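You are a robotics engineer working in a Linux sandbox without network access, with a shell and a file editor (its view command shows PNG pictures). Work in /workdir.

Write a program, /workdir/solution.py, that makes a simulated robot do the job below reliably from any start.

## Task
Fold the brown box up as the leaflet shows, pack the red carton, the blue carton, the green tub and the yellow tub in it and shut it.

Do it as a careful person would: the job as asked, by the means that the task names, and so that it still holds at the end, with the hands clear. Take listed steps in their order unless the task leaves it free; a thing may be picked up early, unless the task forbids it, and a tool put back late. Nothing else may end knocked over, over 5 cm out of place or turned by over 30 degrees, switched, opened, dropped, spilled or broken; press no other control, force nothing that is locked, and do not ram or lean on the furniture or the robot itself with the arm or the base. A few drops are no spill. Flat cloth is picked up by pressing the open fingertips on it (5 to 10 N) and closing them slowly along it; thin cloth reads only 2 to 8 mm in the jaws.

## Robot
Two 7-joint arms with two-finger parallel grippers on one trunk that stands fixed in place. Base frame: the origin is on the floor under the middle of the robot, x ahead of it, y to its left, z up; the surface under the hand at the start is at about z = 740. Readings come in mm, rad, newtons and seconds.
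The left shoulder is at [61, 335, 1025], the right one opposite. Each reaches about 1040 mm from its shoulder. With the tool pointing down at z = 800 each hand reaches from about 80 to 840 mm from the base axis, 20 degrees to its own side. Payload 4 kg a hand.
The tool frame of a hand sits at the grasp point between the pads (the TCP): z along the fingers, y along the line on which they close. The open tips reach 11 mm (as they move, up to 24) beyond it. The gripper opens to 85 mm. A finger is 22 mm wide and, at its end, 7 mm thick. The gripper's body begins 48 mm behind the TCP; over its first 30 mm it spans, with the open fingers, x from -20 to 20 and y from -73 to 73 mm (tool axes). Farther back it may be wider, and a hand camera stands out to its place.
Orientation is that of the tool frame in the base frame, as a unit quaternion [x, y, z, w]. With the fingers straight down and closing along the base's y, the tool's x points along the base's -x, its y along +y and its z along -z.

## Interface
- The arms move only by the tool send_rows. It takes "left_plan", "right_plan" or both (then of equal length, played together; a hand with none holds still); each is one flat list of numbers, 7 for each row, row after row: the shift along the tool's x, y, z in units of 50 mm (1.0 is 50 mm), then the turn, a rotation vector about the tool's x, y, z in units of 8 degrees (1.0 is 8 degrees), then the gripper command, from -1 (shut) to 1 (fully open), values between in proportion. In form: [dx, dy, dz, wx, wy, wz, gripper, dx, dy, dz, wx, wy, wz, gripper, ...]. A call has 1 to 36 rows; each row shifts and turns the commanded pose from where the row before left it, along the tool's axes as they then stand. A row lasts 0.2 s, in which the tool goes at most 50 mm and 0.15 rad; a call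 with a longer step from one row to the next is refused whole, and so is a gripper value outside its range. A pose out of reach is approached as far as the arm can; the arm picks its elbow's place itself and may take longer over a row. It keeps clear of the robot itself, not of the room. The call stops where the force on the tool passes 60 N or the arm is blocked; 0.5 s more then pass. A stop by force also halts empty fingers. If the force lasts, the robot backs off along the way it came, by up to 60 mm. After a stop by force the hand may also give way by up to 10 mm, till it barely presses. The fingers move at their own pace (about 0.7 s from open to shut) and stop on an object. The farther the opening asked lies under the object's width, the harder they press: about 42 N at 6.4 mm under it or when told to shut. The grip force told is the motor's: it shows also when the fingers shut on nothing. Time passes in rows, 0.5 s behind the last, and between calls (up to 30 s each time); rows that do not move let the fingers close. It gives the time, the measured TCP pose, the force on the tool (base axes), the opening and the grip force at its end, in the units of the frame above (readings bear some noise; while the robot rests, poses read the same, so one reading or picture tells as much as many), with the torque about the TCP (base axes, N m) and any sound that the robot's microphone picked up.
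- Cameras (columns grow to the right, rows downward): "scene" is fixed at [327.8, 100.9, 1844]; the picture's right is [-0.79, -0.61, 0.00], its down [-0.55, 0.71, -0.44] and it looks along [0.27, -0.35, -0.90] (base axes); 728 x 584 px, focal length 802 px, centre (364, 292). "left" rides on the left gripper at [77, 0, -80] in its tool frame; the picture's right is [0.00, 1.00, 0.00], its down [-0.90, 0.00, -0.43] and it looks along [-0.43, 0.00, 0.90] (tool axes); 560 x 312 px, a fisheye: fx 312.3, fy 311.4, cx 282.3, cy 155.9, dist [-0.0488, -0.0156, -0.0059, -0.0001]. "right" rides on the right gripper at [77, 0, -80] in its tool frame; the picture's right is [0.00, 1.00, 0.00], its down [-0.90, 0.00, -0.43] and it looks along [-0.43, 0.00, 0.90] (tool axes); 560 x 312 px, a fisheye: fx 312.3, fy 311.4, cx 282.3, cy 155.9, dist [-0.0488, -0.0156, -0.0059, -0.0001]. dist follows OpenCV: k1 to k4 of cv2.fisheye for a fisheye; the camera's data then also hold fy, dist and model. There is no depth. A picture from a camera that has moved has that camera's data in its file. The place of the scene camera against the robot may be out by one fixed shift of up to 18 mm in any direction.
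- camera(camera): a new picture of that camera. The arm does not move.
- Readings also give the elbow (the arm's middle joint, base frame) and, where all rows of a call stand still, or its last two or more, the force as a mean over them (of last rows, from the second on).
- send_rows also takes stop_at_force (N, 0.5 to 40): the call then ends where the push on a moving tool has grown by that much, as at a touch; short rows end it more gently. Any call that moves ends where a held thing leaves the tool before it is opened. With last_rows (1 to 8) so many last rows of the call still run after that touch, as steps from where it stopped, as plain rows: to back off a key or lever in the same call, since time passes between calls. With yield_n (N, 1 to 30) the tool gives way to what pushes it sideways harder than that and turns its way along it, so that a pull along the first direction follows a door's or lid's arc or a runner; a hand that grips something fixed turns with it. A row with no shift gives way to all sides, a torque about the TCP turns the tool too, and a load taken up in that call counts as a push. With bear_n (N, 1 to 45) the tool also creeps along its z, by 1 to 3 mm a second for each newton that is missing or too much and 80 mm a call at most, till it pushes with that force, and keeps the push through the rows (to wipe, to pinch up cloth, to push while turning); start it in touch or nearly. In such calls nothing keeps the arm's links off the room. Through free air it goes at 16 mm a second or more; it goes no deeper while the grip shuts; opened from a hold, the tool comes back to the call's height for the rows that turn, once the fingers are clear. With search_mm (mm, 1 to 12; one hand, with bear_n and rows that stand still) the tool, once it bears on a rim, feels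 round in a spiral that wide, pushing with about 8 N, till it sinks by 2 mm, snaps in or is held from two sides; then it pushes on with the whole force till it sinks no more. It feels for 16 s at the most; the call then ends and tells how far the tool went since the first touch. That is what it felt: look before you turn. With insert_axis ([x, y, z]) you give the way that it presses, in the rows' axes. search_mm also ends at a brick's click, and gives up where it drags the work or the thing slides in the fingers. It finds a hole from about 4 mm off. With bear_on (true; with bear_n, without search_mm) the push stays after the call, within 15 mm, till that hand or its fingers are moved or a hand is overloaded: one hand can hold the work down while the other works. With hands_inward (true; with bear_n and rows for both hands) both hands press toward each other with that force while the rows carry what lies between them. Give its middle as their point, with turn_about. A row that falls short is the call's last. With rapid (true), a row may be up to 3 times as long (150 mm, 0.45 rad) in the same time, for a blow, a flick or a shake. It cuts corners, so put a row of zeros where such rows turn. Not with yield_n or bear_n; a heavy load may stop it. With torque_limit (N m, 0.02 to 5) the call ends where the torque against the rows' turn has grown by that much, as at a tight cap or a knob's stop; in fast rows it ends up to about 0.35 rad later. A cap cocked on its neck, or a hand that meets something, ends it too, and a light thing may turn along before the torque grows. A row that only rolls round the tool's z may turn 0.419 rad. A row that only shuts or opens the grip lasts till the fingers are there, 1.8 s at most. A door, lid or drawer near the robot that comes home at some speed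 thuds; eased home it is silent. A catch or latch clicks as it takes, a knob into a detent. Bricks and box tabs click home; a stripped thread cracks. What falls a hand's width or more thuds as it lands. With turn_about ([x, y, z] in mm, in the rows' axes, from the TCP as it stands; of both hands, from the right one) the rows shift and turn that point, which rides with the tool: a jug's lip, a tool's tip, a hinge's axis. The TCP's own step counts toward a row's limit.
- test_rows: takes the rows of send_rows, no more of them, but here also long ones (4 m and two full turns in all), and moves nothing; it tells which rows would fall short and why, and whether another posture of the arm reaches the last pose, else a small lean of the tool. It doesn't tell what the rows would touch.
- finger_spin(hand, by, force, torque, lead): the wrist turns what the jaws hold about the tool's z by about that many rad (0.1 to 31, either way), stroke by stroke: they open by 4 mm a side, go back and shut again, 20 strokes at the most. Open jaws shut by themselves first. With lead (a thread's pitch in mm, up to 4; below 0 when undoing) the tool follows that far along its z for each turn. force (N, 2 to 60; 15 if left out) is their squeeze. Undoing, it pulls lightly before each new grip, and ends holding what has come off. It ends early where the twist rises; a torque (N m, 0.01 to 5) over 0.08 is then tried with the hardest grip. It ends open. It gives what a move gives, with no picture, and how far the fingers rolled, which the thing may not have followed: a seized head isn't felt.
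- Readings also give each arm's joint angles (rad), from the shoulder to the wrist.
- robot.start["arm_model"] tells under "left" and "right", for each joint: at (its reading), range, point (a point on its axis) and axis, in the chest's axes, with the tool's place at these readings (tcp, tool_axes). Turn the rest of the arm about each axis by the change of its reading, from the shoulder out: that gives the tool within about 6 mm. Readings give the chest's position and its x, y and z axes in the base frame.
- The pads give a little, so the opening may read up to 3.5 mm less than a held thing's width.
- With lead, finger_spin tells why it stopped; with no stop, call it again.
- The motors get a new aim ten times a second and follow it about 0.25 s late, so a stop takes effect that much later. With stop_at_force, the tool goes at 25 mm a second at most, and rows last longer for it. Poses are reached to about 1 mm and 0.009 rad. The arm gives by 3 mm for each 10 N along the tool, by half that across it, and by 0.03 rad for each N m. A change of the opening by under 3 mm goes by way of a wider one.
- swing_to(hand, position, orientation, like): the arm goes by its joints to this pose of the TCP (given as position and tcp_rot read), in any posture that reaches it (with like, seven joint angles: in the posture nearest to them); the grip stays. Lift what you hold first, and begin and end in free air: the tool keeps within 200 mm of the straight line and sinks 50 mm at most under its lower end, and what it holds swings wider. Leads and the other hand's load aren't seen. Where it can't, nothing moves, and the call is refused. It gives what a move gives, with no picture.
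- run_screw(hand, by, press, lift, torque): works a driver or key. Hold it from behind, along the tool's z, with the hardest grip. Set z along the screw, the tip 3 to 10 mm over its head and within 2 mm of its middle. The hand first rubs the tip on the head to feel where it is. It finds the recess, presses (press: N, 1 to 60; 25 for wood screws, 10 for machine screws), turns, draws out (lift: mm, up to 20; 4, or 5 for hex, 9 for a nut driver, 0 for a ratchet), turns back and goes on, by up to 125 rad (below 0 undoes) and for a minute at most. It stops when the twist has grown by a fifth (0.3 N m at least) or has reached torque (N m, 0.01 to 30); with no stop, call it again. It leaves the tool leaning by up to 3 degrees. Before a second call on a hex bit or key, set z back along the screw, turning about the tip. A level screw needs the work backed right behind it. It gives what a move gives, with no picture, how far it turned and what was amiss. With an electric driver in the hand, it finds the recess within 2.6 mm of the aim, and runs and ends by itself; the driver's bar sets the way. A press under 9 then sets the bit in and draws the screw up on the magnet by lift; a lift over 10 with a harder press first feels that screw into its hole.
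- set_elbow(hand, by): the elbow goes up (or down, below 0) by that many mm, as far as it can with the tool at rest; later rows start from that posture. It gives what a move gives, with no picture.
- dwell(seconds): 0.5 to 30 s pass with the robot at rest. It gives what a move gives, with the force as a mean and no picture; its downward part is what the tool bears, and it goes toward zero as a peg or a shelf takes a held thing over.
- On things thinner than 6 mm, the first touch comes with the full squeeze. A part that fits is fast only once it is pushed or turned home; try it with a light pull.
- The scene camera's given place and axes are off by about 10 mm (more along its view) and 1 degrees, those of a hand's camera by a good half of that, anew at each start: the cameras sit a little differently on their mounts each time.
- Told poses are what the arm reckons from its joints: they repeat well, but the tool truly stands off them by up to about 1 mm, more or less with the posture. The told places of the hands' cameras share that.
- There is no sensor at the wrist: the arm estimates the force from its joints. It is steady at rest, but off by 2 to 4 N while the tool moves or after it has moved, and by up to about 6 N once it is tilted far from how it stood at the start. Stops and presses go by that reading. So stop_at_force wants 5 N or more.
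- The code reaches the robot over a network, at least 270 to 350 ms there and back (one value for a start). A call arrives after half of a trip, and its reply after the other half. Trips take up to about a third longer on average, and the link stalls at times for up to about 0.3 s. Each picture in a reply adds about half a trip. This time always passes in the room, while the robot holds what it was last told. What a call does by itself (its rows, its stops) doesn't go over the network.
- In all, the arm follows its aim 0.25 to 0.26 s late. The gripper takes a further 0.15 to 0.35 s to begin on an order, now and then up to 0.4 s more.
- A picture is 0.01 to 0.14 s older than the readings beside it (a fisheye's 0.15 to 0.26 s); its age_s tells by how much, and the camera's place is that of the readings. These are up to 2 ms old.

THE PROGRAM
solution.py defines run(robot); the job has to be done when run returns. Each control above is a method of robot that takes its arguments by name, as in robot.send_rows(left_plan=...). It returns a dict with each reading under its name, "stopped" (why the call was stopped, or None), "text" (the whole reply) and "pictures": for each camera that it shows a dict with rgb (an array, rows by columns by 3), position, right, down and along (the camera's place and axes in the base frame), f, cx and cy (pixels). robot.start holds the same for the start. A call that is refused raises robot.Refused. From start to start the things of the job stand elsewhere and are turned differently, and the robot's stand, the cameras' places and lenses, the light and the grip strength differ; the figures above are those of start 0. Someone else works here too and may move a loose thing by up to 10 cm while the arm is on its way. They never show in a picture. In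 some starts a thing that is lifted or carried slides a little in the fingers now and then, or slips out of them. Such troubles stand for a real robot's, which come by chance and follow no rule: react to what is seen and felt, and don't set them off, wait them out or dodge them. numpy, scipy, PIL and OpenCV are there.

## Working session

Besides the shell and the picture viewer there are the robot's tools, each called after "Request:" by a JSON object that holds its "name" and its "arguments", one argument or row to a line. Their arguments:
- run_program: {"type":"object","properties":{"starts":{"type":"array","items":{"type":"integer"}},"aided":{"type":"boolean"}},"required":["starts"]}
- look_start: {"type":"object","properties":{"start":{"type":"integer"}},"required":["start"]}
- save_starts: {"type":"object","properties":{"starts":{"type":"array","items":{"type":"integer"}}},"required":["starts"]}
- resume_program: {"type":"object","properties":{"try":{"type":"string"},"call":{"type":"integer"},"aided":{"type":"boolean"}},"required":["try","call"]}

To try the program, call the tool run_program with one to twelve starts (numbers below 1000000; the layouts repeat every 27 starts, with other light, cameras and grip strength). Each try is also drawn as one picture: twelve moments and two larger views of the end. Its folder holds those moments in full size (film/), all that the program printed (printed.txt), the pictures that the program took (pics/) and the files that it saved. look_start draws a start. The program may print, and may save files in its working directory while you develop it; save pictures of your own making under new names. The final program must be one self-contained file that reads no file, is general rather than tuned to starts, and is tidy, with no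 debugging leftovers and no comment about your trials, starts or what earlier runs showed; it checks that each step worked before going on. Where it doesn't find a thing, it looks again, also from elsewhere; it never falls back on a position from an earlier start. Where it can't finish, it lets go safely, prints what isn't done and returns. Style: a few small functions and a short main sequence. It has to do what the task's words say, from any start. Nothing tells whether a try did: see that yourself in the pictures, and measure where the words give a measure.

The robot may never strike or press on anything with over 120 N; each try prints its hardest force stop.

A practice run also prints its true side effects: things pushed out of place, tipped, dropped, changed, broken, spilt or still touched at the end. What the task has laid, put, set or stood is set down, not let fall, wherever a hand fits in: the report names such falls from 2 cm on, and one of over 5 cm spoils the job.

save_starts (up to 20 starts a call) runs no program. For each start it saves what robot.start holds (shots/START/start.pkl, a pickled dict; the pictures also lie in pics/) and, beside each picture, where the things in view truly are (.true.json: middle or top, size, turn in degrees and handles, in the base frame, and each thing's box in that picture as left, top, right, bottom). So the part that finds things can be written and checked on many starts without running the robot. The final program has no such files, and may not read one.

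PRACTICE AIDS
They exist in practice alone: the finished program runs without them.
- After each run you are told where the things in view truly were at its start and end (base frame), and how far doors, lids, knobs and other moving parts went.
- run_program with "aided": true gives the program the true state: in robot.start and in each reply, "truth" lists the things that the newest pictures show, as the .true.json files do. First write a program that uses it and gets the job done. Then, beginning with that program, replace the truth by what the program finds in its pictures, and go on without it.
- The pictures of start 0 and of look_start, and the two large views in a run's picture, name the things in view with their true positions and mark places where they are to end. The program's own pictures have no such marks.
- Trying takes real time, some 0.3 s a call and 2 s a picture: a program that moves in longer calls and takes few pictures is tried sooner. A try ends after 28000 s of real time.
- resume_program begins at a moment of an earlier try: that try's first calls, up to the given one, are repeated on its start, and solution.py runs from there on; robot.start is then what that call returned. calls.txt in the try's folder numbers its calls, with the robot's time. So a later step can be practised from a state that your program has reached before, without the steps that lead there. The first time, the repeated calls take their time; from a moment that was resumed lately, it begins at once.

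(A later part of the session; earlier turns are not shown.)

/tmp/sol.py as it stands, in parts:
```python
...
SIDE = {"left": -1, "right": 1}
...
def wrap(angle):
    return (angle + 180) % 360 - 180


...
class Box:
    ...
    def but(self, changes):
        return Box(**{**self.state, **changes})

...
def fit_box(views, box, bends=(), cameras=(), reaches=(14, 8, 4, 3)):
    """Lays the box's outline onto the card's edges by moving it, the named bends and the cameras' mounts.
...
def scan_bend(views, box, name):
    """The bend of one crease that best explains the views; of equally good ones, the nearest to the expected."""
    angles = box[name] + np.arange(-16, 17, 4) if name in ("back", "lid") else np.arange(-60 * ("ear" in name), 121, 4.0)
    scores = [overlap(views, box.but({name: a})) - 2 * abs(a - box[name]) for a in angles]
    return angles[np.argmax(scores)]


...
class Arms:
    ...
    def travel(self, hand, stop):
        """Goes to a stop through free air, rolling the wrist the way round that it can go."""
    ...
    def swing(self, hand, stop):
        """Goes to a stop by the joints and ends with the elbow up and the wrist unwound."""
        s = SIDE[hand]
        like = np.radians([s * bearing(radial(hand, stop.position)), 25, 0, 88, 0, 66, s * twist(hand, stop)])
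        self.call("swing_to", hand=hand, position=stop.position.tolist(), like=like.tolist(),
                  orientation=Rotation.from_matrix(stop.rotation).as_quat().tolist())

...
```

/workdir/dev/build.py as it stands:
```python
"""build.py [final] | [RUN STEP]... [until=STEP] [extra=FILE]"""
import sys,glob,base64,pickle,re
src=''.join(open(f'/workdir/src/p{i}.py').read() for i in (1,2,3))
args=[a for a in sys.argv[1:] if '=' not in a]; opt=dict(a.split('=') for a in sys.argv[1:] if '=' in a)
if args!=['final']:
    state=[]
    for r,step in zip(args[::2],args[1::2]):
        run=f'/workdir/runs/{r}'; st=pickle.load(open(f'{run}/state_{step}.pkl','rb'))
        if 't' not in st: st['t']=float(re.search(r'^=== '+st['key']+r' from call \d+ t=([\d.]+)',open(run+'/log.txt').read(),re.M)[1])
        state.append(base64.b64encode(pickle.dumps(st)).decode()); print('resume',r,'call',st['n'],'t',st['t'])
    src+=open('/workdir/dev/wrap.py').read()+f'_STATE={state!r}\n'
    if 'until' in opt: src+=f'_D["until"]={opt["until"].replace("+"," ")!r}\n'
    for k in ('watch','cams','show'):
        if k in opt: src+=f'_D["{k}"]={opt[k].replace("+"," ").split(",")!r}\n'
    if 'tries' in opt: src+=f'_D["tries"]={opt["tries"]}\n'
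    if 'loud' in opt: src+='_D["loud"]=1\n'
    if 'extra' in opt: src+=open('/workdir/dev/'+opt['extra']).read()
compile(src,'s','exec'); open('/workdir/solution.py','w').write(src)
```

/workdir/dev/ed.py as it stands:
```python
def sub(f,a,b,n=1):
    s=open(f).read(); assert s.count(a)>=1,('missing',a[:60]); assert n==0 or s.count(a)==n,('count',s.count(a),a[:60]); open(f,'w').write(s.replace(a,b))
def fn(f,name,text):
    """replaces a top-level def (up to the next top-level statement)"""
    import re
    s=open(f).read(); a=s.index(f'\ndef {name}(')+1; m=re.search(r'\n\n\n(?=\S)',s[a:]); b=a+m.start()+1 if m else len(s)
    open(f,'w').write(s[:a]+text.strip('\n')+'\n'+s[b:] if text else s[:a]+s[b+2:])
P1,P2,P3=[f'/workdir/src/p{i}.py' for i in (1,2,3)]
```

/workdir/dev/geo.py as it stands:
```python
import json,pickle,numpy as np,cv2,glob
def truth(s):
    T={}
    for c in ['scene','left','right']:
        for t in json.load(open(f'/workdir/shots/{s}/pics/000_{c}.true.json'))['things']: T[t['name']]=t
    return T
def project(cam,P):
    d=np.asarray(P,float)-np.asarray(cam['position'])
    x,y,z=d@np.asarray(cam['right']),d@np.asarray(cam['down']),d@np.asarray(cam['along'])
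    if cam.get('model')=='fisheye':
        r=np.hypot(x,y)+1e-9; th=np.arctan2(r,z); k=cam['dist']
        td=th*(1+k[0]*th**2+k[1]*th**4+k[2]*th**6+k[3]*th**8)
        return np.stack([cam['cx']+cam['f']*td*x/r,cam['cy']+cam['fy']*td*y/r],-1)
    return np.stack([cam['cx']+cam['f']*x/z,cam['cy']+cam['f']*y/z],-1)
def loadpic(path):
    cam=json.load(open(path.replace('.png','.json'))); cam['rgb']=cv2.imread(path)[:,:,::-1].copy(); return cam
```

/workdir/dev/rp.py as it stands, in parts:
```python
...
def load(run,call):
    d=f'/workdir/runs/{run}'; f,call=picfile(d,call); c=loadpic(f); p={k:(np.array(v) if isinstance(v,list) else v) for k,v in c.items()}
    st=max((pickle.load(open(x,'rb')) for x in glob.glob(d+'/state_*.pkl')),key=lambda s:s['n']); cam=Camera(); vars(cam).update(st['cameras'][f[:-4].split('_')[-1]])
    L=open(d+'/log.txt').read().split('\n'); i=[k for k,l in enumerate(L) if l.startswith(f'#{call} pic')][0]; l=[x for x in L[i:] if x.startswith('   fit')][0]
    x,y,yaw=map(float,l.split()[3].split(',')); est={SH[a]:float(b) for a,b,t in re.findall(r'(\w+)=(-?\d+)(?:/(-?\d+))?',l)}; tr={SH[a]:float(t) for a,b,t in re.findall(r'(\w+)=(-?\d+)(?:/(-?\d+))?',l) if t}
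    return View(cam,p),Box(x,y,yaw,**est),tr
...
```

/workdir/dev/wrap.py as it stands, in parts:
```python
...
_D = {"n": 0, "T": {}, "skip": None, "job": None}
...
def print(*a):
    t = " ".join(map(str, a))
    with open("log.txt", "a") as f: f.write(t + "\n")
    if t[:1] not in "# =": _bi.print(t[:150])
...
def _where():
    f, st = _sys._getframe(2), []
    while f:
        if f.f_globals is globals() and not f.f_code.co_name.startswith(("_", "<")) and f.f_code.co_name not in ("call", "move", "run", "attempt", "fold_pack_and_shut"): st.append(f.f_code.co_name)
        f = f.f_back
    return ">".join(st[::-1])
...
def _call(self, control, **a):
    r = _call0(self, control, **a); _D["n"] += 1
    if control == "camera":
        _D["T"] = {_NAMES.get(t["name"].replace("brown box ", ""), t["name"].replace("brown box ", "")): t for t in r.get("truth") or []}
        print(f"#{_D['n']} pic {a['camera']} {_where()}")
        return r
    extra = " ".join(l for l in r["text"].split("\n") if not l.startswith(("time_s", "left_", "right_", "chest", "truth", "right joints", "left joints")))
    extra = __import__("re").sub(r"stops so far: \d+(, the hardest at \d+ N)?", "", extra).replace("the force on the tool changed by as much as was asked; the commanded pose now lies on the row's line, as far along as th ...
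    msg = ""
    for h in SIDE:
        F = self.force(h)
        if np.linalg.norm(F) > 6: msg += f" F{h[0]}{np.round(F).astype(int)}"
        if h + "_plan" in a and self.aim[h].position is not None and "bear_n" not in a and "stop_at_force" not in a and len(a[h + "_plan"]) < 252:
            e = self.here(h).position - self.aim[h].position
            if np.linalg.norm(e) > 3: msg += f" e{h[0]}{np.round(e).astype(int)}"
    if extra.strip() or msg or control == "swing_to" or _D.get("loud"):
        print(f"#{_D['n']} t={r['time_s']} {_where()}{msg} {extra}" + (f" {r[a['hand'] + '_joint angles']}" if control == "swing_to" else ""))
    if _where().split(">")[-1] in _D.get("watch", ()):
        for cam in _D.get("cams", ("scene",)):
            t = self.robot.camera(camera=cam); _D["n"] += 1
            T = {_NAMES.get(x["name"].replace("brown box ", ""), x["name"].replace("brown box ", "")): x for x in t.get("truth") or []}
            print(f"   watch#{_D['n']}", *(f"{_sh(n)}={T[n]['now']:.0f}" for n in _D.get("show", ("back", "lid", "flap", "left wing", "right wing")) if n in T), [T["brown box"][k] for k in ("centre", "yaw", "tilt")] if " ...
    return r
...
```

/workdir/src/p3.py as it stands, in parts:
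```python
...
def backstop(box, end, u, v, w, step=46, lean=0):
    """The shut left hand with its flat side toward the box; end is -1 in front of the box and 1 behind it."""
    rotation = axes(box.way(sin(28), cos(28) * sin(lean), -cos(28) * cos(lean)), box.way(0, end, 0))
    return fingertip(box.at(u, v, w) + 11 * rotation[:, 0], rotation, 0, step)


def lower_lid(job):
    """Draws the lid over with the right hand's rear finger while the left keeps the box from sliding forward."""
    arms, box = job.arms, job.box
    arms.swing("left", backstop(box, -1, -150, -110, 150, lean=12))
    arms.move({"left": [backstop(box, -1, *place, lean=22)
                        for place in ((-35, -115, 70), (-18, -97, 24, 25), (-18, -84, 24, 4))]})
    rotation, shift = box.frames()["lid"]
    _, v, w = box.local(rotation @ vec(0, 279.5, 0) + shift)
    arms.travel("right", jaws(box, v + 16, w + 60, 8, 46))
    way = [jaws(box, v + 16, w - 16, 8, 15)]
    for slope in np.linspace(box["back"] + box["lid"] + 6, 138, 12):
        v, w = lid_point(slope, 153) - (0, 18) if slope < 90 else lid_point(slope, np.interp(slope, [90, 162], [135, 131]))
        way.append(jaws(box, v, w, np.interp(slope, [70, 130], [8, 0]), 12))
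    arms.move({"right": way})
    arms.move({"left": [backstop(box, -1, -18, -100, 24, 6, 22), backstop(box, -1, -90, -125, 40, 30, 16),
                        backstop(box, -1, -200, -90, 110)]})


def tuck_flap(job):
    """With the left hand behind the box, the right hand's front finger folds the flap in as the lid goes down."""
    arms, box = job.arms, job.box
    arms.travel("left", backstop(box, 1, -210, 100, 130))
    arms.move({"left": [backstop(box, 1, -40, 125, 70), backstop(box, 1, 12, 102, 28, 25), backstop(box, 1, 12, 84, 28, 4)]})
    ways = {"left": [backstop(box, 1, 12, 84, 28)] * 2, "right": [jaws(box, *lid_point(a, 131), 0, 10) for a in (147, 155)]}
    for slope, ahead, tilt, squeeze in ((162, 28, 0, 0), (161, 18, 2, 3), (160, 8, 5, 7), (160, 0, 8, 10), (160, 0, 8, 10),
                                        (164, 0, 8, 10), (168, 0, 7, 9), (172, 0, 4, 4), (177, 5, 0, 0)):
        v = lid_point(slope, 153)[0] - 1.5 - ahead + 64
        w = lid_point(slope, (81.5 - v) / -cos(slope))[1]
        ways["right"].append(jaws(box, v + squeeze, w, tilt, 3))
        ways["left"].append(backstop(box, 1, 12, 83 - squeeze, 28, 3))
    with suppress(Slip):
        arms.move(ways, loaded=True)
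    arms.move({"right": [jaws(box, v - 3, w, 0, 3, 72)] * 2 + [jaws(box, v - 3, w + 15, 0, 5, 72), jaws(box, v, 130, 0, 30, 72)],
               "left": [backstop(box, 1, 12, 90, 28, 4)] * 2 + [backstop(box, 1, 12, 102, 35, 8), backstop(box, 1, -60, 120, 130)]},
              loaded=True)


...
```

View /workdir/v/a.png

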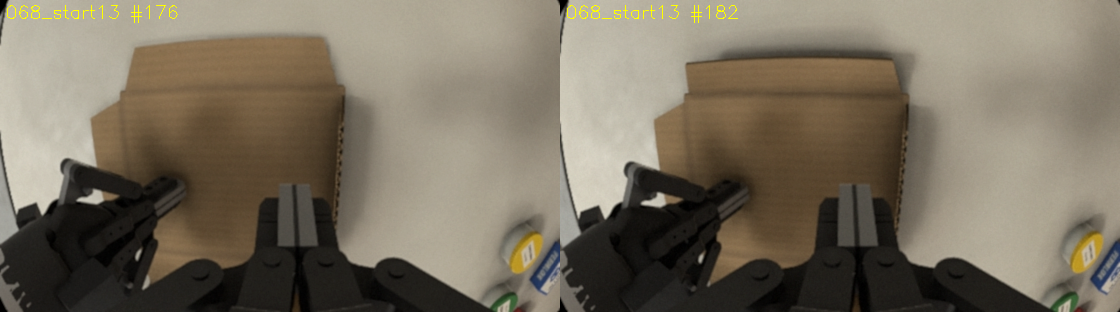

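```bash
cd /workdir/dev; cat rp.py | head -40; cat > /tmp/t.py <<'EOF'
import sys; sys.path.insert(0,'/workdir/dev')
import rp, inspect
print([n for n in dir(rp) if not n.startswith('_')])
EOF
python3 /tmp/t.py
```

```text
"""helpers to replay pictures of a run with the logged state"""
import sys,re,pickle,glob; sys.path.insert(0,'/workdir/src')
from p1 import *
from geo import loadpic
from sheet import picfile
from t4 import draw
np.set_printoptions(precision=2,suppress=True,linewidth=200)
SH={(''.join(w[0] for w in n.split()) if ' ' in n else n):n for n in PANELS}
def load(run,call):
    d=f'/workdir/runs/{run}'; f,call=picfile(d,call); c=loadpic(f); p={k:(np.array(v) if isinstance(v,list) else v) for k,v in c.items()}
    st=max((pickle.load(open(x,'rb')) for x in glob.glob(d+'/state_*.pkl')),key=lambda s:s['n']); cam=Camera(); vars(cam).update(st['cameras'][f[:-4].split('_')[-1]])
    L=open(d+'/log.txt').read().split('\n'); i=[k for k,l in enumerate(L) if l.startswith(f'#{call} pic')][0]; l=[x for x in L[i:] if x.startswith('   fit')][0]
    x,y,yaw=map(float,l.split()[3].split(',')); est={SH[a]:float(b) for a,b,t in re.findall(r'(\w+)=(-?\d+)(?:/(-?\d+))?',l)}; tr={SH[a]:float(t) for a,b,t in re.findall(r'(\w+)=(-?\d+)(?:/(-?\d+))?',l) if t}
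    return View(cam,p),Box(x,y,yaw,**est),tr
def calls(run,pat): return [int(l.split()[0][1:]) for l in open(f'/workdir/runs/{run}/log.txt') if ' pic ' in l and pat in l]
['Box', 'Camera', 'Item', 'OTHER', 'PANELS', 'Panel', 'RIM_OWNER', 'RIM_SPLITS', 'Rotation', 'SH', 'SHUT_FINGERS', 'SIDE', 'SLOTS', 'Short', 'Slip', 'Snag', 'TABLE', 'View', 'X', 'Y', 'Z', 'axes', 'bearing', 'blank_panels', 'calls', 'chase', 'colour_strength', 'cos', 'cv2', 'draw', 'find_blank', 'fit_box', 'flute_bend', 'glob', 'grid', 'item_points', 'least_squares', 'level', 'load', 'loadpic', 'namedtuple', 'np', 'outline_edges', 'overlap', 'panel', 'picfile', 'pickle', 'product', 're', 'scan_bend', 'silhouette', 'sin', 'spot_item', 'suppress', 'sys', 'table_edge', 'turn', 'unit', 'vec', 'wrap']
```

```bash
cd /workdir/dev; cat > /tmp/t.py <<'EOF'
import sys; sys.path.insert(0,'/workdir/dev')
from rp import *
for call in (176,182):
    v,b,tr=load('068_start13',call)
    for flap in (0,47):
      for d in ((0,0,0),(4,-5,1.5),(7,-7,2),(-3,3,-1)):
        box=b.but({'flap':flap,'x':b['x']+d[0],'y':b['y']+d[1],'yaw':b['yaw']+d[2]})
        a=scan_bend([v],box,'flap'); r,share=fit_box([v],box.but({'flap':a}),['flap'],reaches=(14,8,4,3))
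        print(call,flap,d,'scan',a,'fit %.0f'%r['flap'],'dx %.1f'%(r['x']-b['x']),'%.2f'%share)
EOF
python3 /tmp/t.py
```

```text
176 0 (0, 0, 0) scan 20.0 fit -3 dx 0.0 0.98
176 0 (4, -5, 1.5) scan 40.0 fit -4 dx 0.2 0.97
176 0 (7, -7, 2) scan 48.0 fit -3 dx 0.2 0.98
176 0 (-3, 3, -1) scan 0.0 fit -3 dx -0.0 0.95
176 47 (0, 0, 0) scan 24.0 fit -3 dx -0.0 0.98
176 47 (4, -5, 1.5) scan 40.0 fit -4 dx 0.2 0.97
176 47 (7, -7, 2) scan 48.0 fit -3 dx 0.2 0.98
176 47 (-3, 3, -1) scan 4.0 fit -3 dx 0.0 0.97
182 0 (0, 0, 0) scan 44.0 fit 46 dx -0.5 0.92
182 0 (4, -5, 1.5) scan 52.0 fit 47 dx -0.2 0.89
182 0 (7, -7, 2) scan 60.0 fit 47 dx -0.0 0.86
182 0 (-3, 3, -1) scan 36.0 fit 47 dx -0.2 0.88
182 47 (0, 0, 0) scan 44.0 fit 46 dx -0.5 0.92
182 47 (4, -5, 1.5) scan 52.0 fit 47 dx -0.2 0.89
182 47 (7, -7, 2) scan 60.0 fit 47 dx -0.0 0.86
182 47 (-3, 3, -1) scan 36.0 fit 47 dx -0.2 0.88
```

```bash
cd /workdir; grep -h "lower_lid>swing" runs/065*/log.txt runs/062*/log.txt | cut -c1-140; python3 - <<'EOF'
import pickle
s=pickle.load(open('/workdir/shots/24/start.pkl','rb'))
for j in s['arm_model']['left']['joints'] if 'joints' in s['arm_model']['left'] else s['arm_model']['left']: print(j)
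EOF
awk '/^=== shut/{p=1} p' runs/065_start24/log.txt | grep -v fit | cut -c1-170 | head -20
```

```text
#279 t=700.4 shut>lower_lid>swing  [-0.068, 0.487, -0.895, 2.131, 0.534, 0.241, 1.909]
#285 t=739.7 shut>lower_lid>swing  [-0.127, 0.492, -0.901, 2.128, 0.346, 0.253, 2.187]
#282 t=720.1 shut>lower_lid>swing  [-0.105, 0.421, -0.998, 2.264, 0.761, 0.199, 1.62]
#290 t=748.2 shut>lower_lid>swing  [-0.079, 0.407, -0.972, 2.269, 0.747, 0.185, 1.618]
#292 t=733.4 shut>lower_lid>swing  [-0.305, 0.531, -1.021, 2.147, 0.211, 0.323, 2.529]
#276 t=708.1 shut>lower_lid>swing  [-0.021, 0.456, -0.84, 2.145, 0.429, 0.22, 1.99]
#292 t=748.1 shut>lower_lid>swing  [-0.054, 0.51, -0.944, 2.128, 0.785, 0.267, 1.611]
#266 t=675.6 shut>lower_lid>swing  [-0.042, 0.442, -0.843, 2.164, 0.377, 0.211, 2.053]
#268 t=678.5 shut>lower_lid>swing  [-0.068, 0.408, -0.972, 2.267, 0.78, 0.188, 1.573]
#259 t=662.3 shut>lower_lid>swing  [0.026, 0.387, -0.901, 2.267, 0.794, 0.166, 1.496]
#283 t=703.8 shut>lower_lid>swing  [-0.073, 0.393, -0.927, 2.265, 0.485, 0.169, 1.918]
#308 t=807.4 shut>lower_lid>swing  [-0.403, 0.628, -1.148, 2.122, 0.37, 0.408, 2.524]
#273 t=681.1 shut>lower_lid>swing  [-0.042, 0.4, -0.951, 2.271, 0.754, 0.178, 1.587]
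#269 t=690.6 shut>lower_lid>swing  [-0.061, 0.408, -0.969, 2.269, 0.782, 0.182, 1.571]
#311 t=757.2 shut>lower_lid>swing  [-0.009, 0.436, -0.826, 2.168, 0.389, 0.197, 2.026]
#283 t=730.6 shut>lower_lid>swing stops so far: 1, the hardest at 60 N [-0.117, 0.398, -0.949, 2.269, 0.328, 0.178, 2.124]
#266 t=658.6 shut>lower_lid>swing  [-0.112, 0.469, -0.918, 2.164, 0.463, 0.229, 2.019]
#270 t=674.2 shut>lower_lid>swing  [-0.066, 0.445, -0.983, 2.227, 0.773, 0.222, 1.609]
#265 t=659.3 shut>lower_lid>swing  [-0.021, 0.431, -0.942, 2.225, 0.777, 0.209, 1.566]
#286 t=755.8 shut>lower_lid>swing  [-0.08, 0.468, -0.892, 2.154, 0.48, 0.227, 1.972]
at
range
point
axis
slides
tcp
tool_axes
=== shut from call 256 t=647.7 cpu=7
#258 pic right shut>survey>look>see
#259 t=662.3 shut>lower_lid>swing  [0.026, 0.387, -0.901, 2.267, 0.794, 0.166, 1.496]
#267 t=700.3 shut>tuck_flap Fr[-2  2  7] 
#268 t=701.9 shut>tuck_flap Fr[ 6  2 11] er[8 1 8] 
#270 t=707.2 shut>rest el[  0   0 -20] left hand out of reach, approached as far as the arm can: row 2 (row 2: joint 7 at its end (1 is at the shoulder); short by 20.0 mm
shut : a pose was out of reach
#272 t=721.3 stand_back>stand_back>swing  [0.093, 0.319, -0.154, 1.564, 0.047, 1.26, -1.829]
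#275 t=727.9 stand_back>stand_back>swing  [-0.37, 0.367, 0.03, 1.491, -0.014, 1.286, -1.166]
#278 pic right survey>look>see
#280 pic right shut>survey>look>see
#284 pic right shut>look>see
The box is folded, packed and shut.
#286 t=747.1 stand_back>stand_back>swing  [0.131, 0.321, -0.11, 1.559, 0.038, 1.267, -1.812]
#289 t=752.0 stand_back>stand_back>swing  [-0.387, 0.37, 0.002, 1.484, -0.002, 1.29, -1.185]
end t= 753.1 calls 290
```

```bash
cd /workdir; python3 - <<'EOF'
s=open('/workdir/dev/wrap.py').read()
s=s.replace('''    if _where().split(">")[-1] in _D.get("watch", ()):''','''    for h in SIDE:
        q = np.array(r[h + "_joint angles"])
        if (h + "_plan" in a) and (abs(q[6]) > 2.75 or q[5] < 0 or abs(q[4]) > 2.2 or (h == "left" and ("lower_lid" in _where() or "tuck_flap" in _where()))): print(f"#{_D['n']} joints {h} {_where()} {np.round(q, 2).tolist()}")
    if _where().split(">")[-1] in _D.get("watch", ()):''')
open('/workdir/dev/wrap.py','w').write(s)
EOF
python3 - <<'EOF'
import pickle
s=pickle.load(open('/workdir/shots/24/start.pkl','rb'))
print(s['arm_model']['left']['range'])
EOF
python3 dev/build.py 065_start24 shut
```

```text
[[-3.05433, 3.05433], [-2.19911, 2.19911], [-3.05433, 3.05433], [0.03491, 2.53073], [-3.05433, 3.05433], [-2.04204, 2.04204], [-3.05433, 3.05433]]
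resume 065_start24 call 256 t 647.7
```

Request:
{"name": "resume_program", "arguments": {
  "try": "065_start24",
  "call": 256,
  "aided": true
}}

```text
start 24: the program ran to its end; ended at 729 s after 26 calls; force stops 0; side effects: none; picture: runs/069_start24/film.png
truly, at the start (base frame, mm): brown box middle [532.0, -256.0, 741.0], turned -70.0 degrees; red carton middle [542.0, 70.0, 756.0], turned -172.0 degrees; brown box inside top [533.0, -256.0, 743.0], turned -70.0 degrees; blue carton middle [533.0, -17.0, 756.0], turned 80.0 degrees; green tub middle [554.0, -465.0, 756.0], turned -19.0 degrees; yellow tub middle [434.0, -546.0, 756.0], turned 141.0 degrees; pivot pin middle [657.0, 462.0, 749.0], turned -90.0 degrees; ball knob middle [665.0, 392.0, 754.0], turned -90.0 degrees; red lever middle [725.0, 517.0, 756.0], turned -93.0 degrees; brown box right front ear middle [473.0, -405.0, 741.0], turned to -0.0 degrees (shut 90.0, open 0.0); steel ram middle [820.0, 548.0, 792.0], turned -90.0 degrees; finger guard middle [820.0, 496.0, 774.0], turned -90.0 degrees; brown box right side middle [573.0, -368.0, 741.0], turned to 0.0 degrees (shut 90.0, open 0.0); brown box inner wall middle [386.0, -311.0, 741.0], turned to 0.0 degrees (shut 90.0, open 0.0); brown box wall top middle [410.0, -302.0, 741.0], turned to -0.0 degrees (shut 90.0, open 0.0); brown box front wall middle [434.0, -293.0, 741.0], turned to -0.0 degrees (shut 90.0, open 0.0)
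truly, at the end (base frame, mm): brown box middle [451.0, -161.0, 741.0], turned -89.0 degrees; red carton middle [481.0, -119.0, 759.0], turned 92.0 degrees; brown box inside top [452.0, -161.0, 743.0], turned -89.0 degrees; blue carton middle [483.0, -200.0, 759.0], turned 91.0 degrees; brown box right side middle [453.0, -257.0, 764.0], turned to 90.5 degrees (shut 90.0, open 0.0); brown box right lid wing middle [457.0, -249.0, 768.0], turned to 100.3 degrees (shut 90.0, open 0.0); ball knob middle [665.0, 392.0, 754.0], turned -90.0 degrees; brown box right back ear middle [531.0, -230.0, 764.0], turned to 89.4 degrees (shut 90.0, open 0.0); pivot pin middle [657.0, 462.0, 749.0], turned -90.0 degrees; brown box left side middle [448.0, -64.0, 764.0], turned to 90.3 degrees (shut 90.0, open 0.0); brown box left lid wing middle [453.0, -72.0, 768.0], turned to 100.3 degrees (shut 90.0, open 0.0); brown box lid middle [458.0, -161.0, 785.0], turned to 93.7 degrees (shut 90.0, open 0.0); brown box left back ear middle [527.0, -88.0, 764.0], turned to 89.4 degrees (shut 90.0, open 0.0); brown box wall top middle [372.0, -163.0, 786.0], turned to 92.1 degrees (shut 90.0, open 0.0); brown box back wall middle [533.0, -159.0, 764.0], turned to 87.3 degrees (shut 90.0, open 0.0); brown box lid flap middle [380.0, -162.0, 766.0], turned to 85.9 degrees (shut 90.0, open 0.0)
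truly, parts that move: brown box right front ear turns from 90 (shut) to 0 (open) degrees: -0 at the start, -78.9 to 152.6 on the way, 89.6 at the end; brown box right side turns from 90 (shut) to 0 (open) degrees: 0 at the start, 0 to 161.6 on the way, 90.5 at the end; brown box inner wall turns from 90 (shut) to 0 (open) degrees: 0 at the start, 0 to 109.1 on the way, 87 at the end; brown box wall top turns from 90 (shut) to 0 (open) degrees: -0 at the start, -0 to 98.1 on the way, 92.1 at the end; brown box front wall turns from 90 (shut) to 0 (open) degrees: -0 at the start, -0 to 90.6 on the way, 89.4 at the end; brown box right back ear turns from 90 (shut) to 0 (open) degrees: 0 at the start, -78.9 to 155.4 on the way, 89.4 at the end; brown box back wall turns from 90 (shut) to 0 (open) degrees: -0 at the start, -0.2 to 90.6 on the way, 87.3 at the end; brown box left front ear turns from 90 (shut) to 0 (open) degrees: -0 at the start, -78.9 to 151.5 on the way, 89.6 at the end
The box is folded, packed and shut.
end t= 728.5 calls 282
```

```bash
cd /workdir; grep -v "^#[0-9]* pic" runs/069_start24/log.txt | sed 's/front=.*inner=[0-9/]* //; s/ ls=.*rbe=[0-9/]*//' | cut -c1-170 | tail -46
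```

```text
=== shut from call 256 t=648.0 cpu=1
   fit 1.00 box 456.2,-160.9,-88.4 err -1.8,0.1,-0.4 back=24/26 lid=19/16 flap=52/53 rw=102/101
#259 t=662.3 shut>lower_lid>swing  [0.026, 0.382, -0.899, 2.267, 0.777, 0.169, 1.518]
#260 joints left shut>lower_lid [1.33, 0.77, 0.39, 2.12, 0.47, -0.36, 1.41]
#263 joints left shut>lower_lid [-0.39, 0.8, -1.28, 2.2, 0.98, 0.47, 1.61]
#264 joints left shut>tuck_flap>travel [-0.09, 0.75, -0.56, 1.54, -0.14, 0.77, -0.24]
#265 joints left shut>tuck_flap [0.41, 1.03, -0.42, 1.25, -0.07, 0.6, -0.55]
#266 t=698.2 shut>tuck_flap Fr[-2  2 10] 
#266 joints left shut>tuck_flap [0.41, 1.02, -0.41, 1.27, -0.07, 0.59, -0.56]
#267 t=699.9 shut>tuck_flap Fr[7 3 9] er[9 1 8] 
#267 joints left shut>tuck_flap [0.41, 1.03, -0.42, 1.25, -0.08, 0.6, -0.55]
#268 joints left shut>tuck_flap [0.26, 0.87, -0.45, 1.22, -0.1, 0.83, -0.48]
   fit 0.98 box 448.3,-160.3,-88.5 err -2.7,0.7,0.5 back=85/87 lid=93/89 flap=52/89 rw=102/101
   fit 0.95 box 447.9,-161.4,-88.5 err -3.1,-0.4,0.5 back=85/87 lid=99/94 flap=88/86 rw=102/100
The box is folded, packed and shut.
#278 t=723.0 stand_back>stand_back>swing  [-0.349, 0.37, 0.058, 1.484, -0.023, 1.293, -1.159]
#281 t=727.5 stand_back>stand_back>swing  [0.175, 0.316, -0.04, 1.562, 0.009, 1.265, -1.789]
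end t= 728.5 calls 282
```

```bash
cd /workdir; cat > /tmp/e3.py <<'EOF'
import sys; sys.path.insert(0,'/workdir/dev')
from ed import *
sub(P3,'backstop(box, -1, -200, -90, 110)]','backstop(box, -1, -270, -70, 150)]')
sub(P3,'arms.travel("left", backstop(box, 1, -210, 100, 130))','arms.swing("left", backstop(box, 1, -270, 80, 150))')
EOF
python3 /tmp/e3.py; ls v/ | head -50; ls pics | head
```

```text
a.png
all0.png
all1.png
all2.png
b.png
blank.png
blank_raw.png
s0.png
```

```bash
cd /workdir; python3 - <<'EOF'
import cv2,glob,numpy as np
fs=sorted(glob.glob('runs/065_start22/pics/*right.png'))[:8]
print(fs)
ims=[cv2.imread(f) for f in fs[1:5]]
cv2.imwrite('v/a.png',np.vstack([np.hstack(ims[:2]),np.hstack(ims[2:])]))
EOF
grep -l "leaflet" shots/*/pics/*.true.json 2>/dev/null | head -3; ls runs | head -12
```

```text
['runs/065_start22/pics/000_right.png', 'runs/065_start22/pics/010_right.png', 'runs/065_start22/pics/013_right.png', 'runs/065_start22/pics/015_right.png', 'runs/065_start22/pics/018_right.png', 'runs/065_start22/pics/020_right.png', 'runs/065_start22/pics/023_right.png', 'runs/065_start22/pics/025_right.png']
003_start0
004_start0
005_start0
006_start0
007_start0
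008_start0
009_start0
010_start0
011_start0
012_start0
013_start0
014_start0
```

View /workdir/v/b.png

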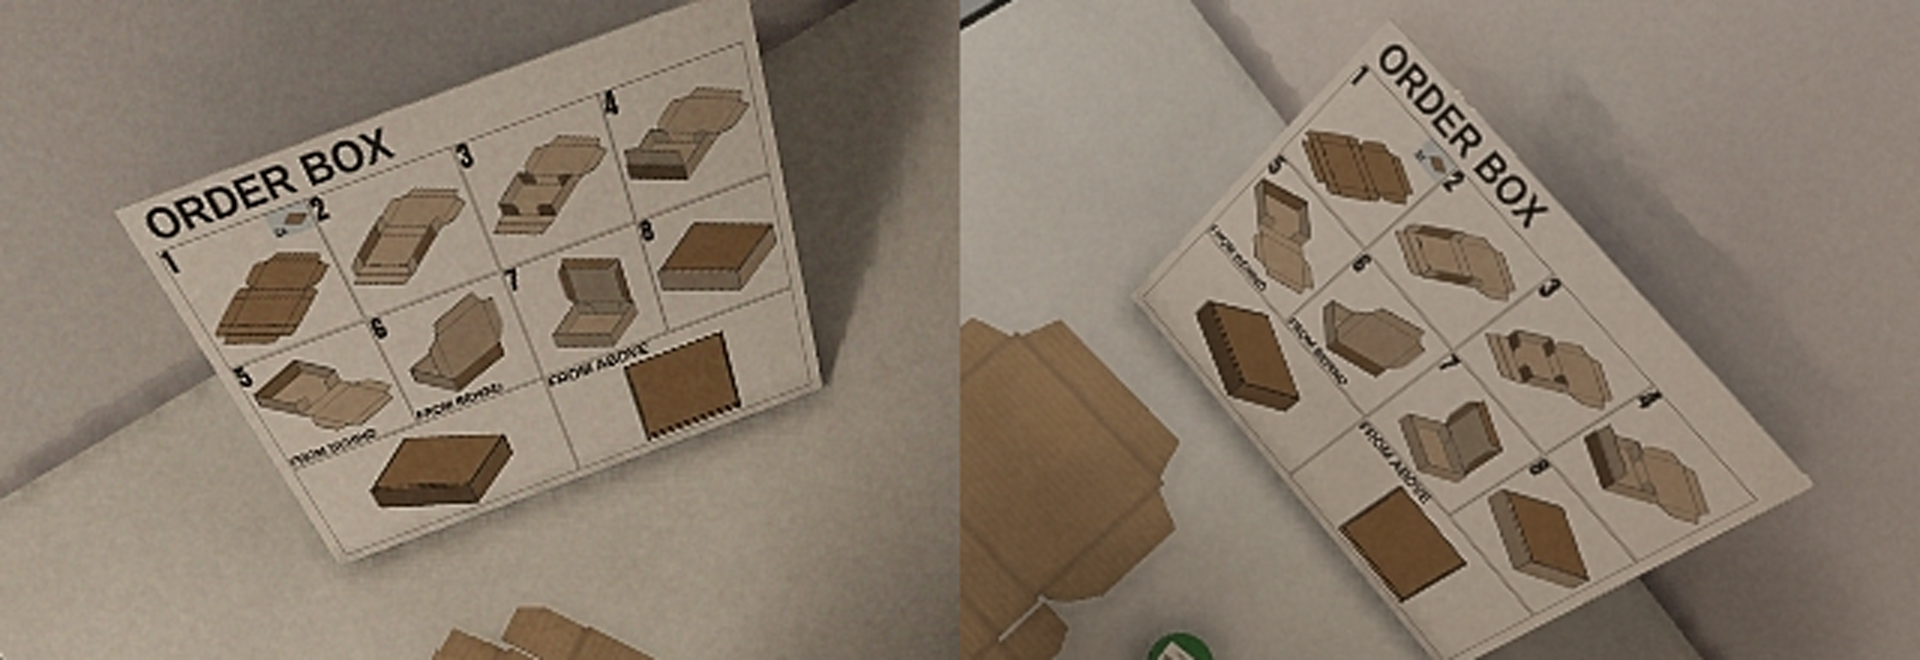

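View /workdir/v/a.png

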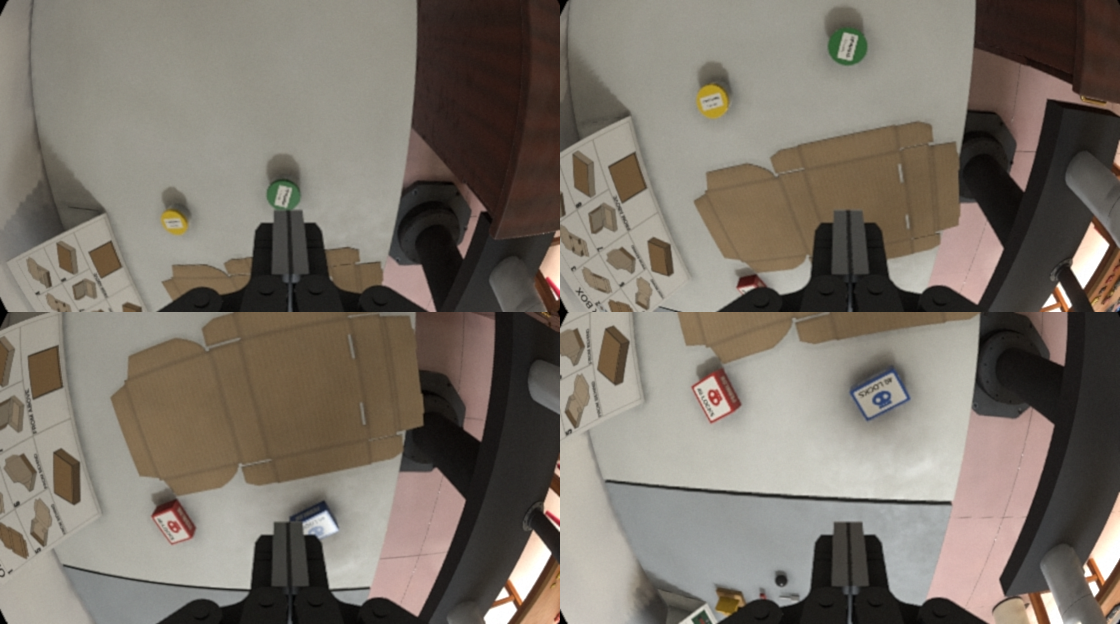

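```bash
cd /workdir/dev; timeout 250 python3 fake.py 24 2>&1 | tail -20 | cut -c1-150; cd ..; python3 dev/build.py tries=4
```

```text
The box is folded, packed and shut.
start 24: sim 698s calls 282 cpu 6s
   stand_back {'gap': 287, 'far': 551, 'near': 459, 'tw': 162, 'low': 266, 'rows': 16}
   raise_front>travel {'gap': 150, 'far': 538, 'near': 480, 'tw': 154, 'low': 134, 'rows': 5}
   raise_front {'gap': 131, 'far': 533, 'near': 463, 'tw': 155, 'low': 44, 'rows': 57}
   lock_front>roll_inner_wall>travel {'gap': 147, 'far': 526, 'near': 453, 'tw': 157, 'low': 140, 'rows': 5}
   lock_front>roll_inner_wall {'gap': 66, 'far': 600, 'near': 437, 'tw': 157, 'low': 32, 'rows': 39}
   fold_wing>crease {'gap': 75, 'far': 734, 'near': 625, 'tw': 127, 'low': 42, 'rows': 182}
   raise_back {'gap': 77, 'far': 646, 'near': 266, 'tw': 97, 'low': 44, 'rows': 73}
```

Request:
{"name": "run_program", "arguments": {
  "starts": [27,34,47,48,53,55,58,67,71,78,110,111],
  "aided": true
}}

```text
start 27: the program ran to its end; ended at 744 s after 291 calls; force stops 0; side effects: none; picture: runs/070_start27/film.png
truly, at the start (base frame, mm): brown box middle [587.0, -235.0, 741.0], turned -82.0 degrees; red carton middle [726.0, 82.0, 756.0], turned -54.0 degrees; brown box inside top [589.0, -235.0, 743.0], turned -82.0 degrees; blue carton middle [640.0, -41.0, 756.0], turned 77.0 degrees; green tub middle [454.0, -489.0, 756.0], turned 27.0 degrees; yellow tub middle [632.0, -499.0, 756.0], turned 78.0 degrees; brown box right front ear middle [499.0, -368.0, 741.0], turned to -0.0 degrees (shut 90.0, open 0.0); brown box left side middle [570.0, -117.0, 741.0], turned to 0.0 degrees (shut 90.0, open 0.0); brown box right side middle [605.0, -353.0, 741.0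], turned to 0.0 degrees (shut 90.0, open 0.0); brown box left front ear middle [464.0, -133.0, 741.0], turned to -0.0 degrees (shut 90.0, open 0.0); brown box left back ear middle [672.0, -102.0, 741.0], turned to 0.0 degrees (shut 90.0, open 0.0); brown box inner wall middle [433.0, -258.0, 741.0], turned to 0.0 degrees (shut 90.0, open 0.0); brown box wall top middle [458.0, -254.0, 741.0], turned to -0.0 degrees (shut 90.0, open 0.0); brown box front wall middle [484.0, -250.0, 741.0], turned to -0.0 degrees (shut 90.0, open 0.0); brown box right back ear middle [707.0, -337.0, 741.0], turned to 0.0 degrees (shut 90.0, open 0.0); brown box left lid wing middle [775.0, -97.0, 741.0], turned to 0.0 degrees (shut 90.0, open 0.0)
truly, at the end (base frame, mm): brown box middle [515.0, -162.0, 741.0], turned -90.0 degrees; red carton middle [547.0, -121.0, 759.0], turned -89.0 degrees; brown box inside top [517.0, -162.0, 743.0], turned -90.0 degrees; blue carton middle [547.0, -201.0, 759.0], turned 90.0 degrees; brown box right side middle [515.0, -258.0, 764.0], turned to 90.5 degrees (shut 90.0, open 0.0); brown box right lid wing middle [520.0, -250.0, 768.0], turned to 100.3 degrees (shut 90.0, open 0.0); ball knob middle [715.0, 392.0, 754.0], turned -90.0 degrees; brown box right back ear middle [594.0, -232.0, 764.0], turned to 89.4 degrees (shut 90.0, open 0.0); brown box left side middle [515.0, -65.0, 764.0], turned to 90.5 degrees (shut 90.0, open 0.0); brown box left lid wing middle [519.0, -73.0, 768.0], turned to 100.2 degrees (shut 90.0, open 0.0); pivot pin middle [707.0, 462.0, 749.0], turned -90.0 degrees; brown box wall top middle [437.0, -162.0, 787.0], turned to 89.8 degrees (shut 90.0, open 0.0); brown box lid middle [522.0, -162.0, 785.0], turned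 to 93.9 degrees (shut 90.0, open 0.0); brown box lid flap middle [445.0, -162.0, 765.0], turned to 85.7 degrees (shut 90.0, open 0.0); brown box inner wall middle [440.0, -162.0, 764.0], turned to 89.3 degrees (shut 90.0, open 0.0); brown box front wall middle [433.0, -162.0, 764.0], turned to 89.3 degrees (shut 90.0, open 0.0)
truly, parts that move: brown box right front ear turns from 90 (shut) to 0 (open) degrees: -0 at the start, -78.9 to 153 on the way, 89.6 at the end; brown box left side turns from 90 (shut) to 0 (open) degrees: 0 at the start, 0 to 161.4 on the way, 90.5 at the end; brown box right side turns from 90 (shut) to 0 (open) degrees: 0 at the start, 0 to 161.6 on the way, 90.5 at the end; brown box left front ear turns from 90 (shut) to 0 (open) degrees: -0 at the start, -78.9 to 149.5 on the way, 89.6 at the end; brown box left back ear turns from 90 (shut) to 0 (open) degrees: 0 at the start, -78.9 to 157.5 on the way, 89.4 at the end; brown box inner wall turns from 90 (shut) to 0 (open) degrees: 0 at the start, 0 to 109.1 on the way, 89.3 at the end; brown box wall top turns from 90 (shut) to 0 (open) degrees: -0 at the start, -0 to 98.1 on the way, 89.8 at the end; brown box front wall turns from 90 (shut) to 0 (open) degrees: -0 at the start, -0 to 90.6 on the way, 89.3 at the end
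The box is folded, packed and shut.
end t= 744.0 calls 291

start 34: the program ran to its end; ended at 825 s after 319 calls; force stops 0; side effects: none; picture: runs/070_start34/film.png
truly, at the start (base frame, mm): brown box middle [475.0, -253.0, 741.0], turned -70.0 degrees; red carton middle [609.0, 52.0, 756.0], turned -59.0 degrees; brown box inside top [476.0, -252.0, 743.0], turned -70.0 degrees; blue carton middle [408.0, 12.0, 756.0], turned 131.0 degrees; green tub middle [485.0, -487.0, 756.0], turned -94.0 degrees; yellow tub middle [708.0, -405.0, 756.0], turned 173.0 degrees; brown box right side middle [515.0, -365.0, 741.0], turned to 0.0 degrees (shut 90.0, open 0.0); brown box right front ear middle [414.0, -400.0, 741.0], turned to -0.0 degrees (shut 90.0, open 0.0); brown box left side middle [435.0, -140.0, 741.0], turned to 0.0 degrees (shut 90.0, open 0.0); brown box left front ear middle [334.0, -176.0, 741.0], turned to -0.0 degrees (shut 90.0, open 0.0); brown box right back ear middle [612.0, -330.0, 741.0], turned to 0.0 degrees (shut 90.0, open 0.0); brown box left back ear middle [532.0, -106.0, 741.0], turned to 0.0 degrees (shut 90.0, open 0.0); brown box front wall middle [376.0, -287.0, 741.0], turned to -0.0 degrees (shut 90.0, open 0.0); brown box wall top middle [352.0, -296.0, 741.0], turned to -0.0 degrees (shut 90.0, open 0.0); brown box inner wall middle [328.0, -305.0, 741.0], turned to 0.0 degrees (shut 90.0, open 0.0); brown box back wall middle [573.0, -218.0, 741.0], turned to -0.0 degrees (shut 90.0, open 0.0)
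truly, at the end (base frame, mm): brown box middle [449.0, -163.0, 741.0], turned -88.0 degrees; brown box inside top [451.0, -163.0, 743.0], turned -88.0 degrees; green tub middle [421.0, -120.0, 759.0], turned -47.0 degrees; ball knob middle [615.0, 392.0, 754.0], turned -90.0 degrees; brown box right side middle [453.0, -260.0, 764.0], turned to 90.1 degrees (shut 90.0, open 0.0); pivot pin middle [607.0, 462.0, 749.0], turned -90.0 degrees; brown box right back ear middle [530.0, -232.0, 764.0], turned to 89.4 degrees (shut 90.0, open 0.0); brown box left side middle [446.0, -67.0, 764.0], turned to 90.5 degrees (shut 90.0, open 0.0); brown box left lid wing middle [451.0, -74.0, 768.0], turned to 100.3 degrees (shut 90.0, open 0.0); brown box lid middle [456.0, -163.0, 785.0], turned to 93.8 degrees (shut 90.0, open 0.0); brown box left back ear middle [525.0, -90.0, 764.0], turned to 89.4 degrees (shut 90.0, open 0.0); brown box wall top middle [371.0, -166.0, 787.0], turned to 88.8 degrees (shut 90.0, open 0.0); brown box back wall middle [532.0, -160.0, 764.0], turned to 87.3 degrees (shut 90.0, open 0.0); brown box lid flap middle [379.0, -166.0, 765.0], turned to 85.8 degrees (shut 90.0, open 0.0); brown box inner wall middle [375.0, -166.0, 765.0], turned to 90.3 degrees (shut 90.0, open 0.0); red lever middle [675.0, 517.0, 756.0], turned -93.0 degrees
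truly, parts that move: brown box right side turns from 90 (shut) to 0 (open) degrees: 0 at the start, 0 to 161.8 on the way, 90.1 at the end; brown box right front ear turns from 90 (shut) to 0 (open) degrees: -0 at the start, -78.8 to 151.2 on the way, 89.6 at the end; brown box left side turns from 90 (shut) to 0 (open) degrees: 0 at the start, -0.1 to 161.5 on the way, 90.5 at the end; brown box left front ear turns from 90 (shut) to 0 (open) degrees: -0 at the start, -78.9 to 148.7 on the way, 89.6 at the end; brown box right back ear turns from 90 (shut) to 0 (open) degrees: 0 at the start, -78.9 to 152.4 on the way, 89.4 at the end; brown box left back ear turns from 90 (shut) to 0 (open) degrees: 0 at the start, -78.9 to 156.2 on the way, 89.4 at the end; brown box front wall turns from 90 (shut) to 0 (open) degrees: -0 at the start, -0 to 90.5 on the way, 89.3 at the end; brown box wall top turns from 90 (shut) to 0 (open) degrees: -0 at the start, -0 to 98.1 on the way, 88.8 at the end
put_aside red carton: the red carton met something on its way down
pack red carton: stopped in row 14 (right hand): the held thing left the tool; the commanded pose is now the measured one
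The box is folded, packed and shut.
end t= 824.6 calls 319

start 47: the program ran to its end; ended at 848 s after 329 calls; force stops 0; side effects: none; picture: runs/070_start47/film.png
truly, at the start (base frame, mm): brown box middle [595.0, -339.0, 741.0], turned 22.0 degrees; red carton middle [360.0, -88.0, 756.0], turned 77.0 degrees; brown box inside top [594.0, -337.0, 743.0], turned 22.0 degrees; blue carton middle [450.0, 30.0, 756.0], turned -13.0 degrees; green tub middle [413.0, -490.0, 756.0], turned -164.0 degrees; yellow tub middle [556.0, -616.0, 756.0], turned -27.0 degrees; brown box lid flap middle [486.0, -62.0, 741.0], turned to 0.0 degrees (shut 90.0, open 0.0); brown box left lid wing middle [418.0, -187.0, 741.0], turned to 0.0 degrees (shut 90.0, open 0.0); brown box lid middle [521.0, -150.0, 741.0], turned to 0.0 degrees (shut 90.0, open 0.0); brown box left front ear middle [523.0, -482.0, 741.0], turned to -0.0 degrees (shut 90.0, open 0.0); brown box right lid wing middle [621.0, -107.0, 741.0], turned to 0.0 degrees (shut 90.0, open 0.0); brown box left back ear middle [446.0, -286.0, 741.0], turned to 0.0 degrees (shut 90.0, open 0.0); brown box left side middle [484.0, -382.0, 741.0], turned to 0.0 degrees (shut 90.0, open 0.0); brown box back wall middle [557.0, -242.0, 741.0], turned to -0.0 degrees (shut 90.0, open 0.0); brown box wall top middle [643.0, -460.0, 741.0], turned to -0.0 degrees (shut 90.0, open 0.0); brown box front wall middle [633.0, -436.0, 741.0], turned to -0.0 degrees (shut 90.0, open 0.0)
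truly, at the end (base frame, mm): brown box middle [456.0, -152.0, 741.0], turned -87.0 degrees; red carton middle [484.0, -112.0, 759.0], turned -87.0 degrees; brown box inside top [457.0, -152.0, 743.0], turned -87.0 degrees; green tub middle [423.0, -112.0, 759.0], turned -99.0 degrees; ball knob middle [615.0, 342.0, 754.0], turned -90.0 degrees; brown box right side middle [461.0, -248.0, 764.0], turned to 90.5 degrees (shut 90.0, open 0.0); brown box right lid wing middle [465.0, -241.0, 768.0], turned to 100.5 degrees (shut 90.0, open 0.0); brown box right back ear middle [538.0, -218.0, 764.0], turned to 89.4 degrees (shut 90.0, open 0.0); brown box left side middle [450.0, -56.0, 764.0], turned to 90.5 degrees (shut 90.0, open 0.0); brown box left lid wing middle [455.0, -63.0, 768.0], turned to 100.5 degrees (shut 90.0, open 0.0); red lever middle [675.0, 467.0, 756.0], turned -93.0 degrees; brown box left back ear middle [530.0, -77.0, 764.0], turned to 89.4 degrees (shut 90.0, open 0.0); brown box lid middle [463.0, -152.0, 785.0], turned to 93.8 degrees (shut 90.0, open 0.0); brown box wall top middle [377.0, -157.0, 786.0], turned to 93.7 degrees (shut 90.0, open 0.0); finger guard middle [770.0, 446.0, 774.0], turned -90.0 degrees; brown box lid flap middle [386.0, -156.0, 765.0], turned to 85.8 degrees (shut 90.0, open 0.0)
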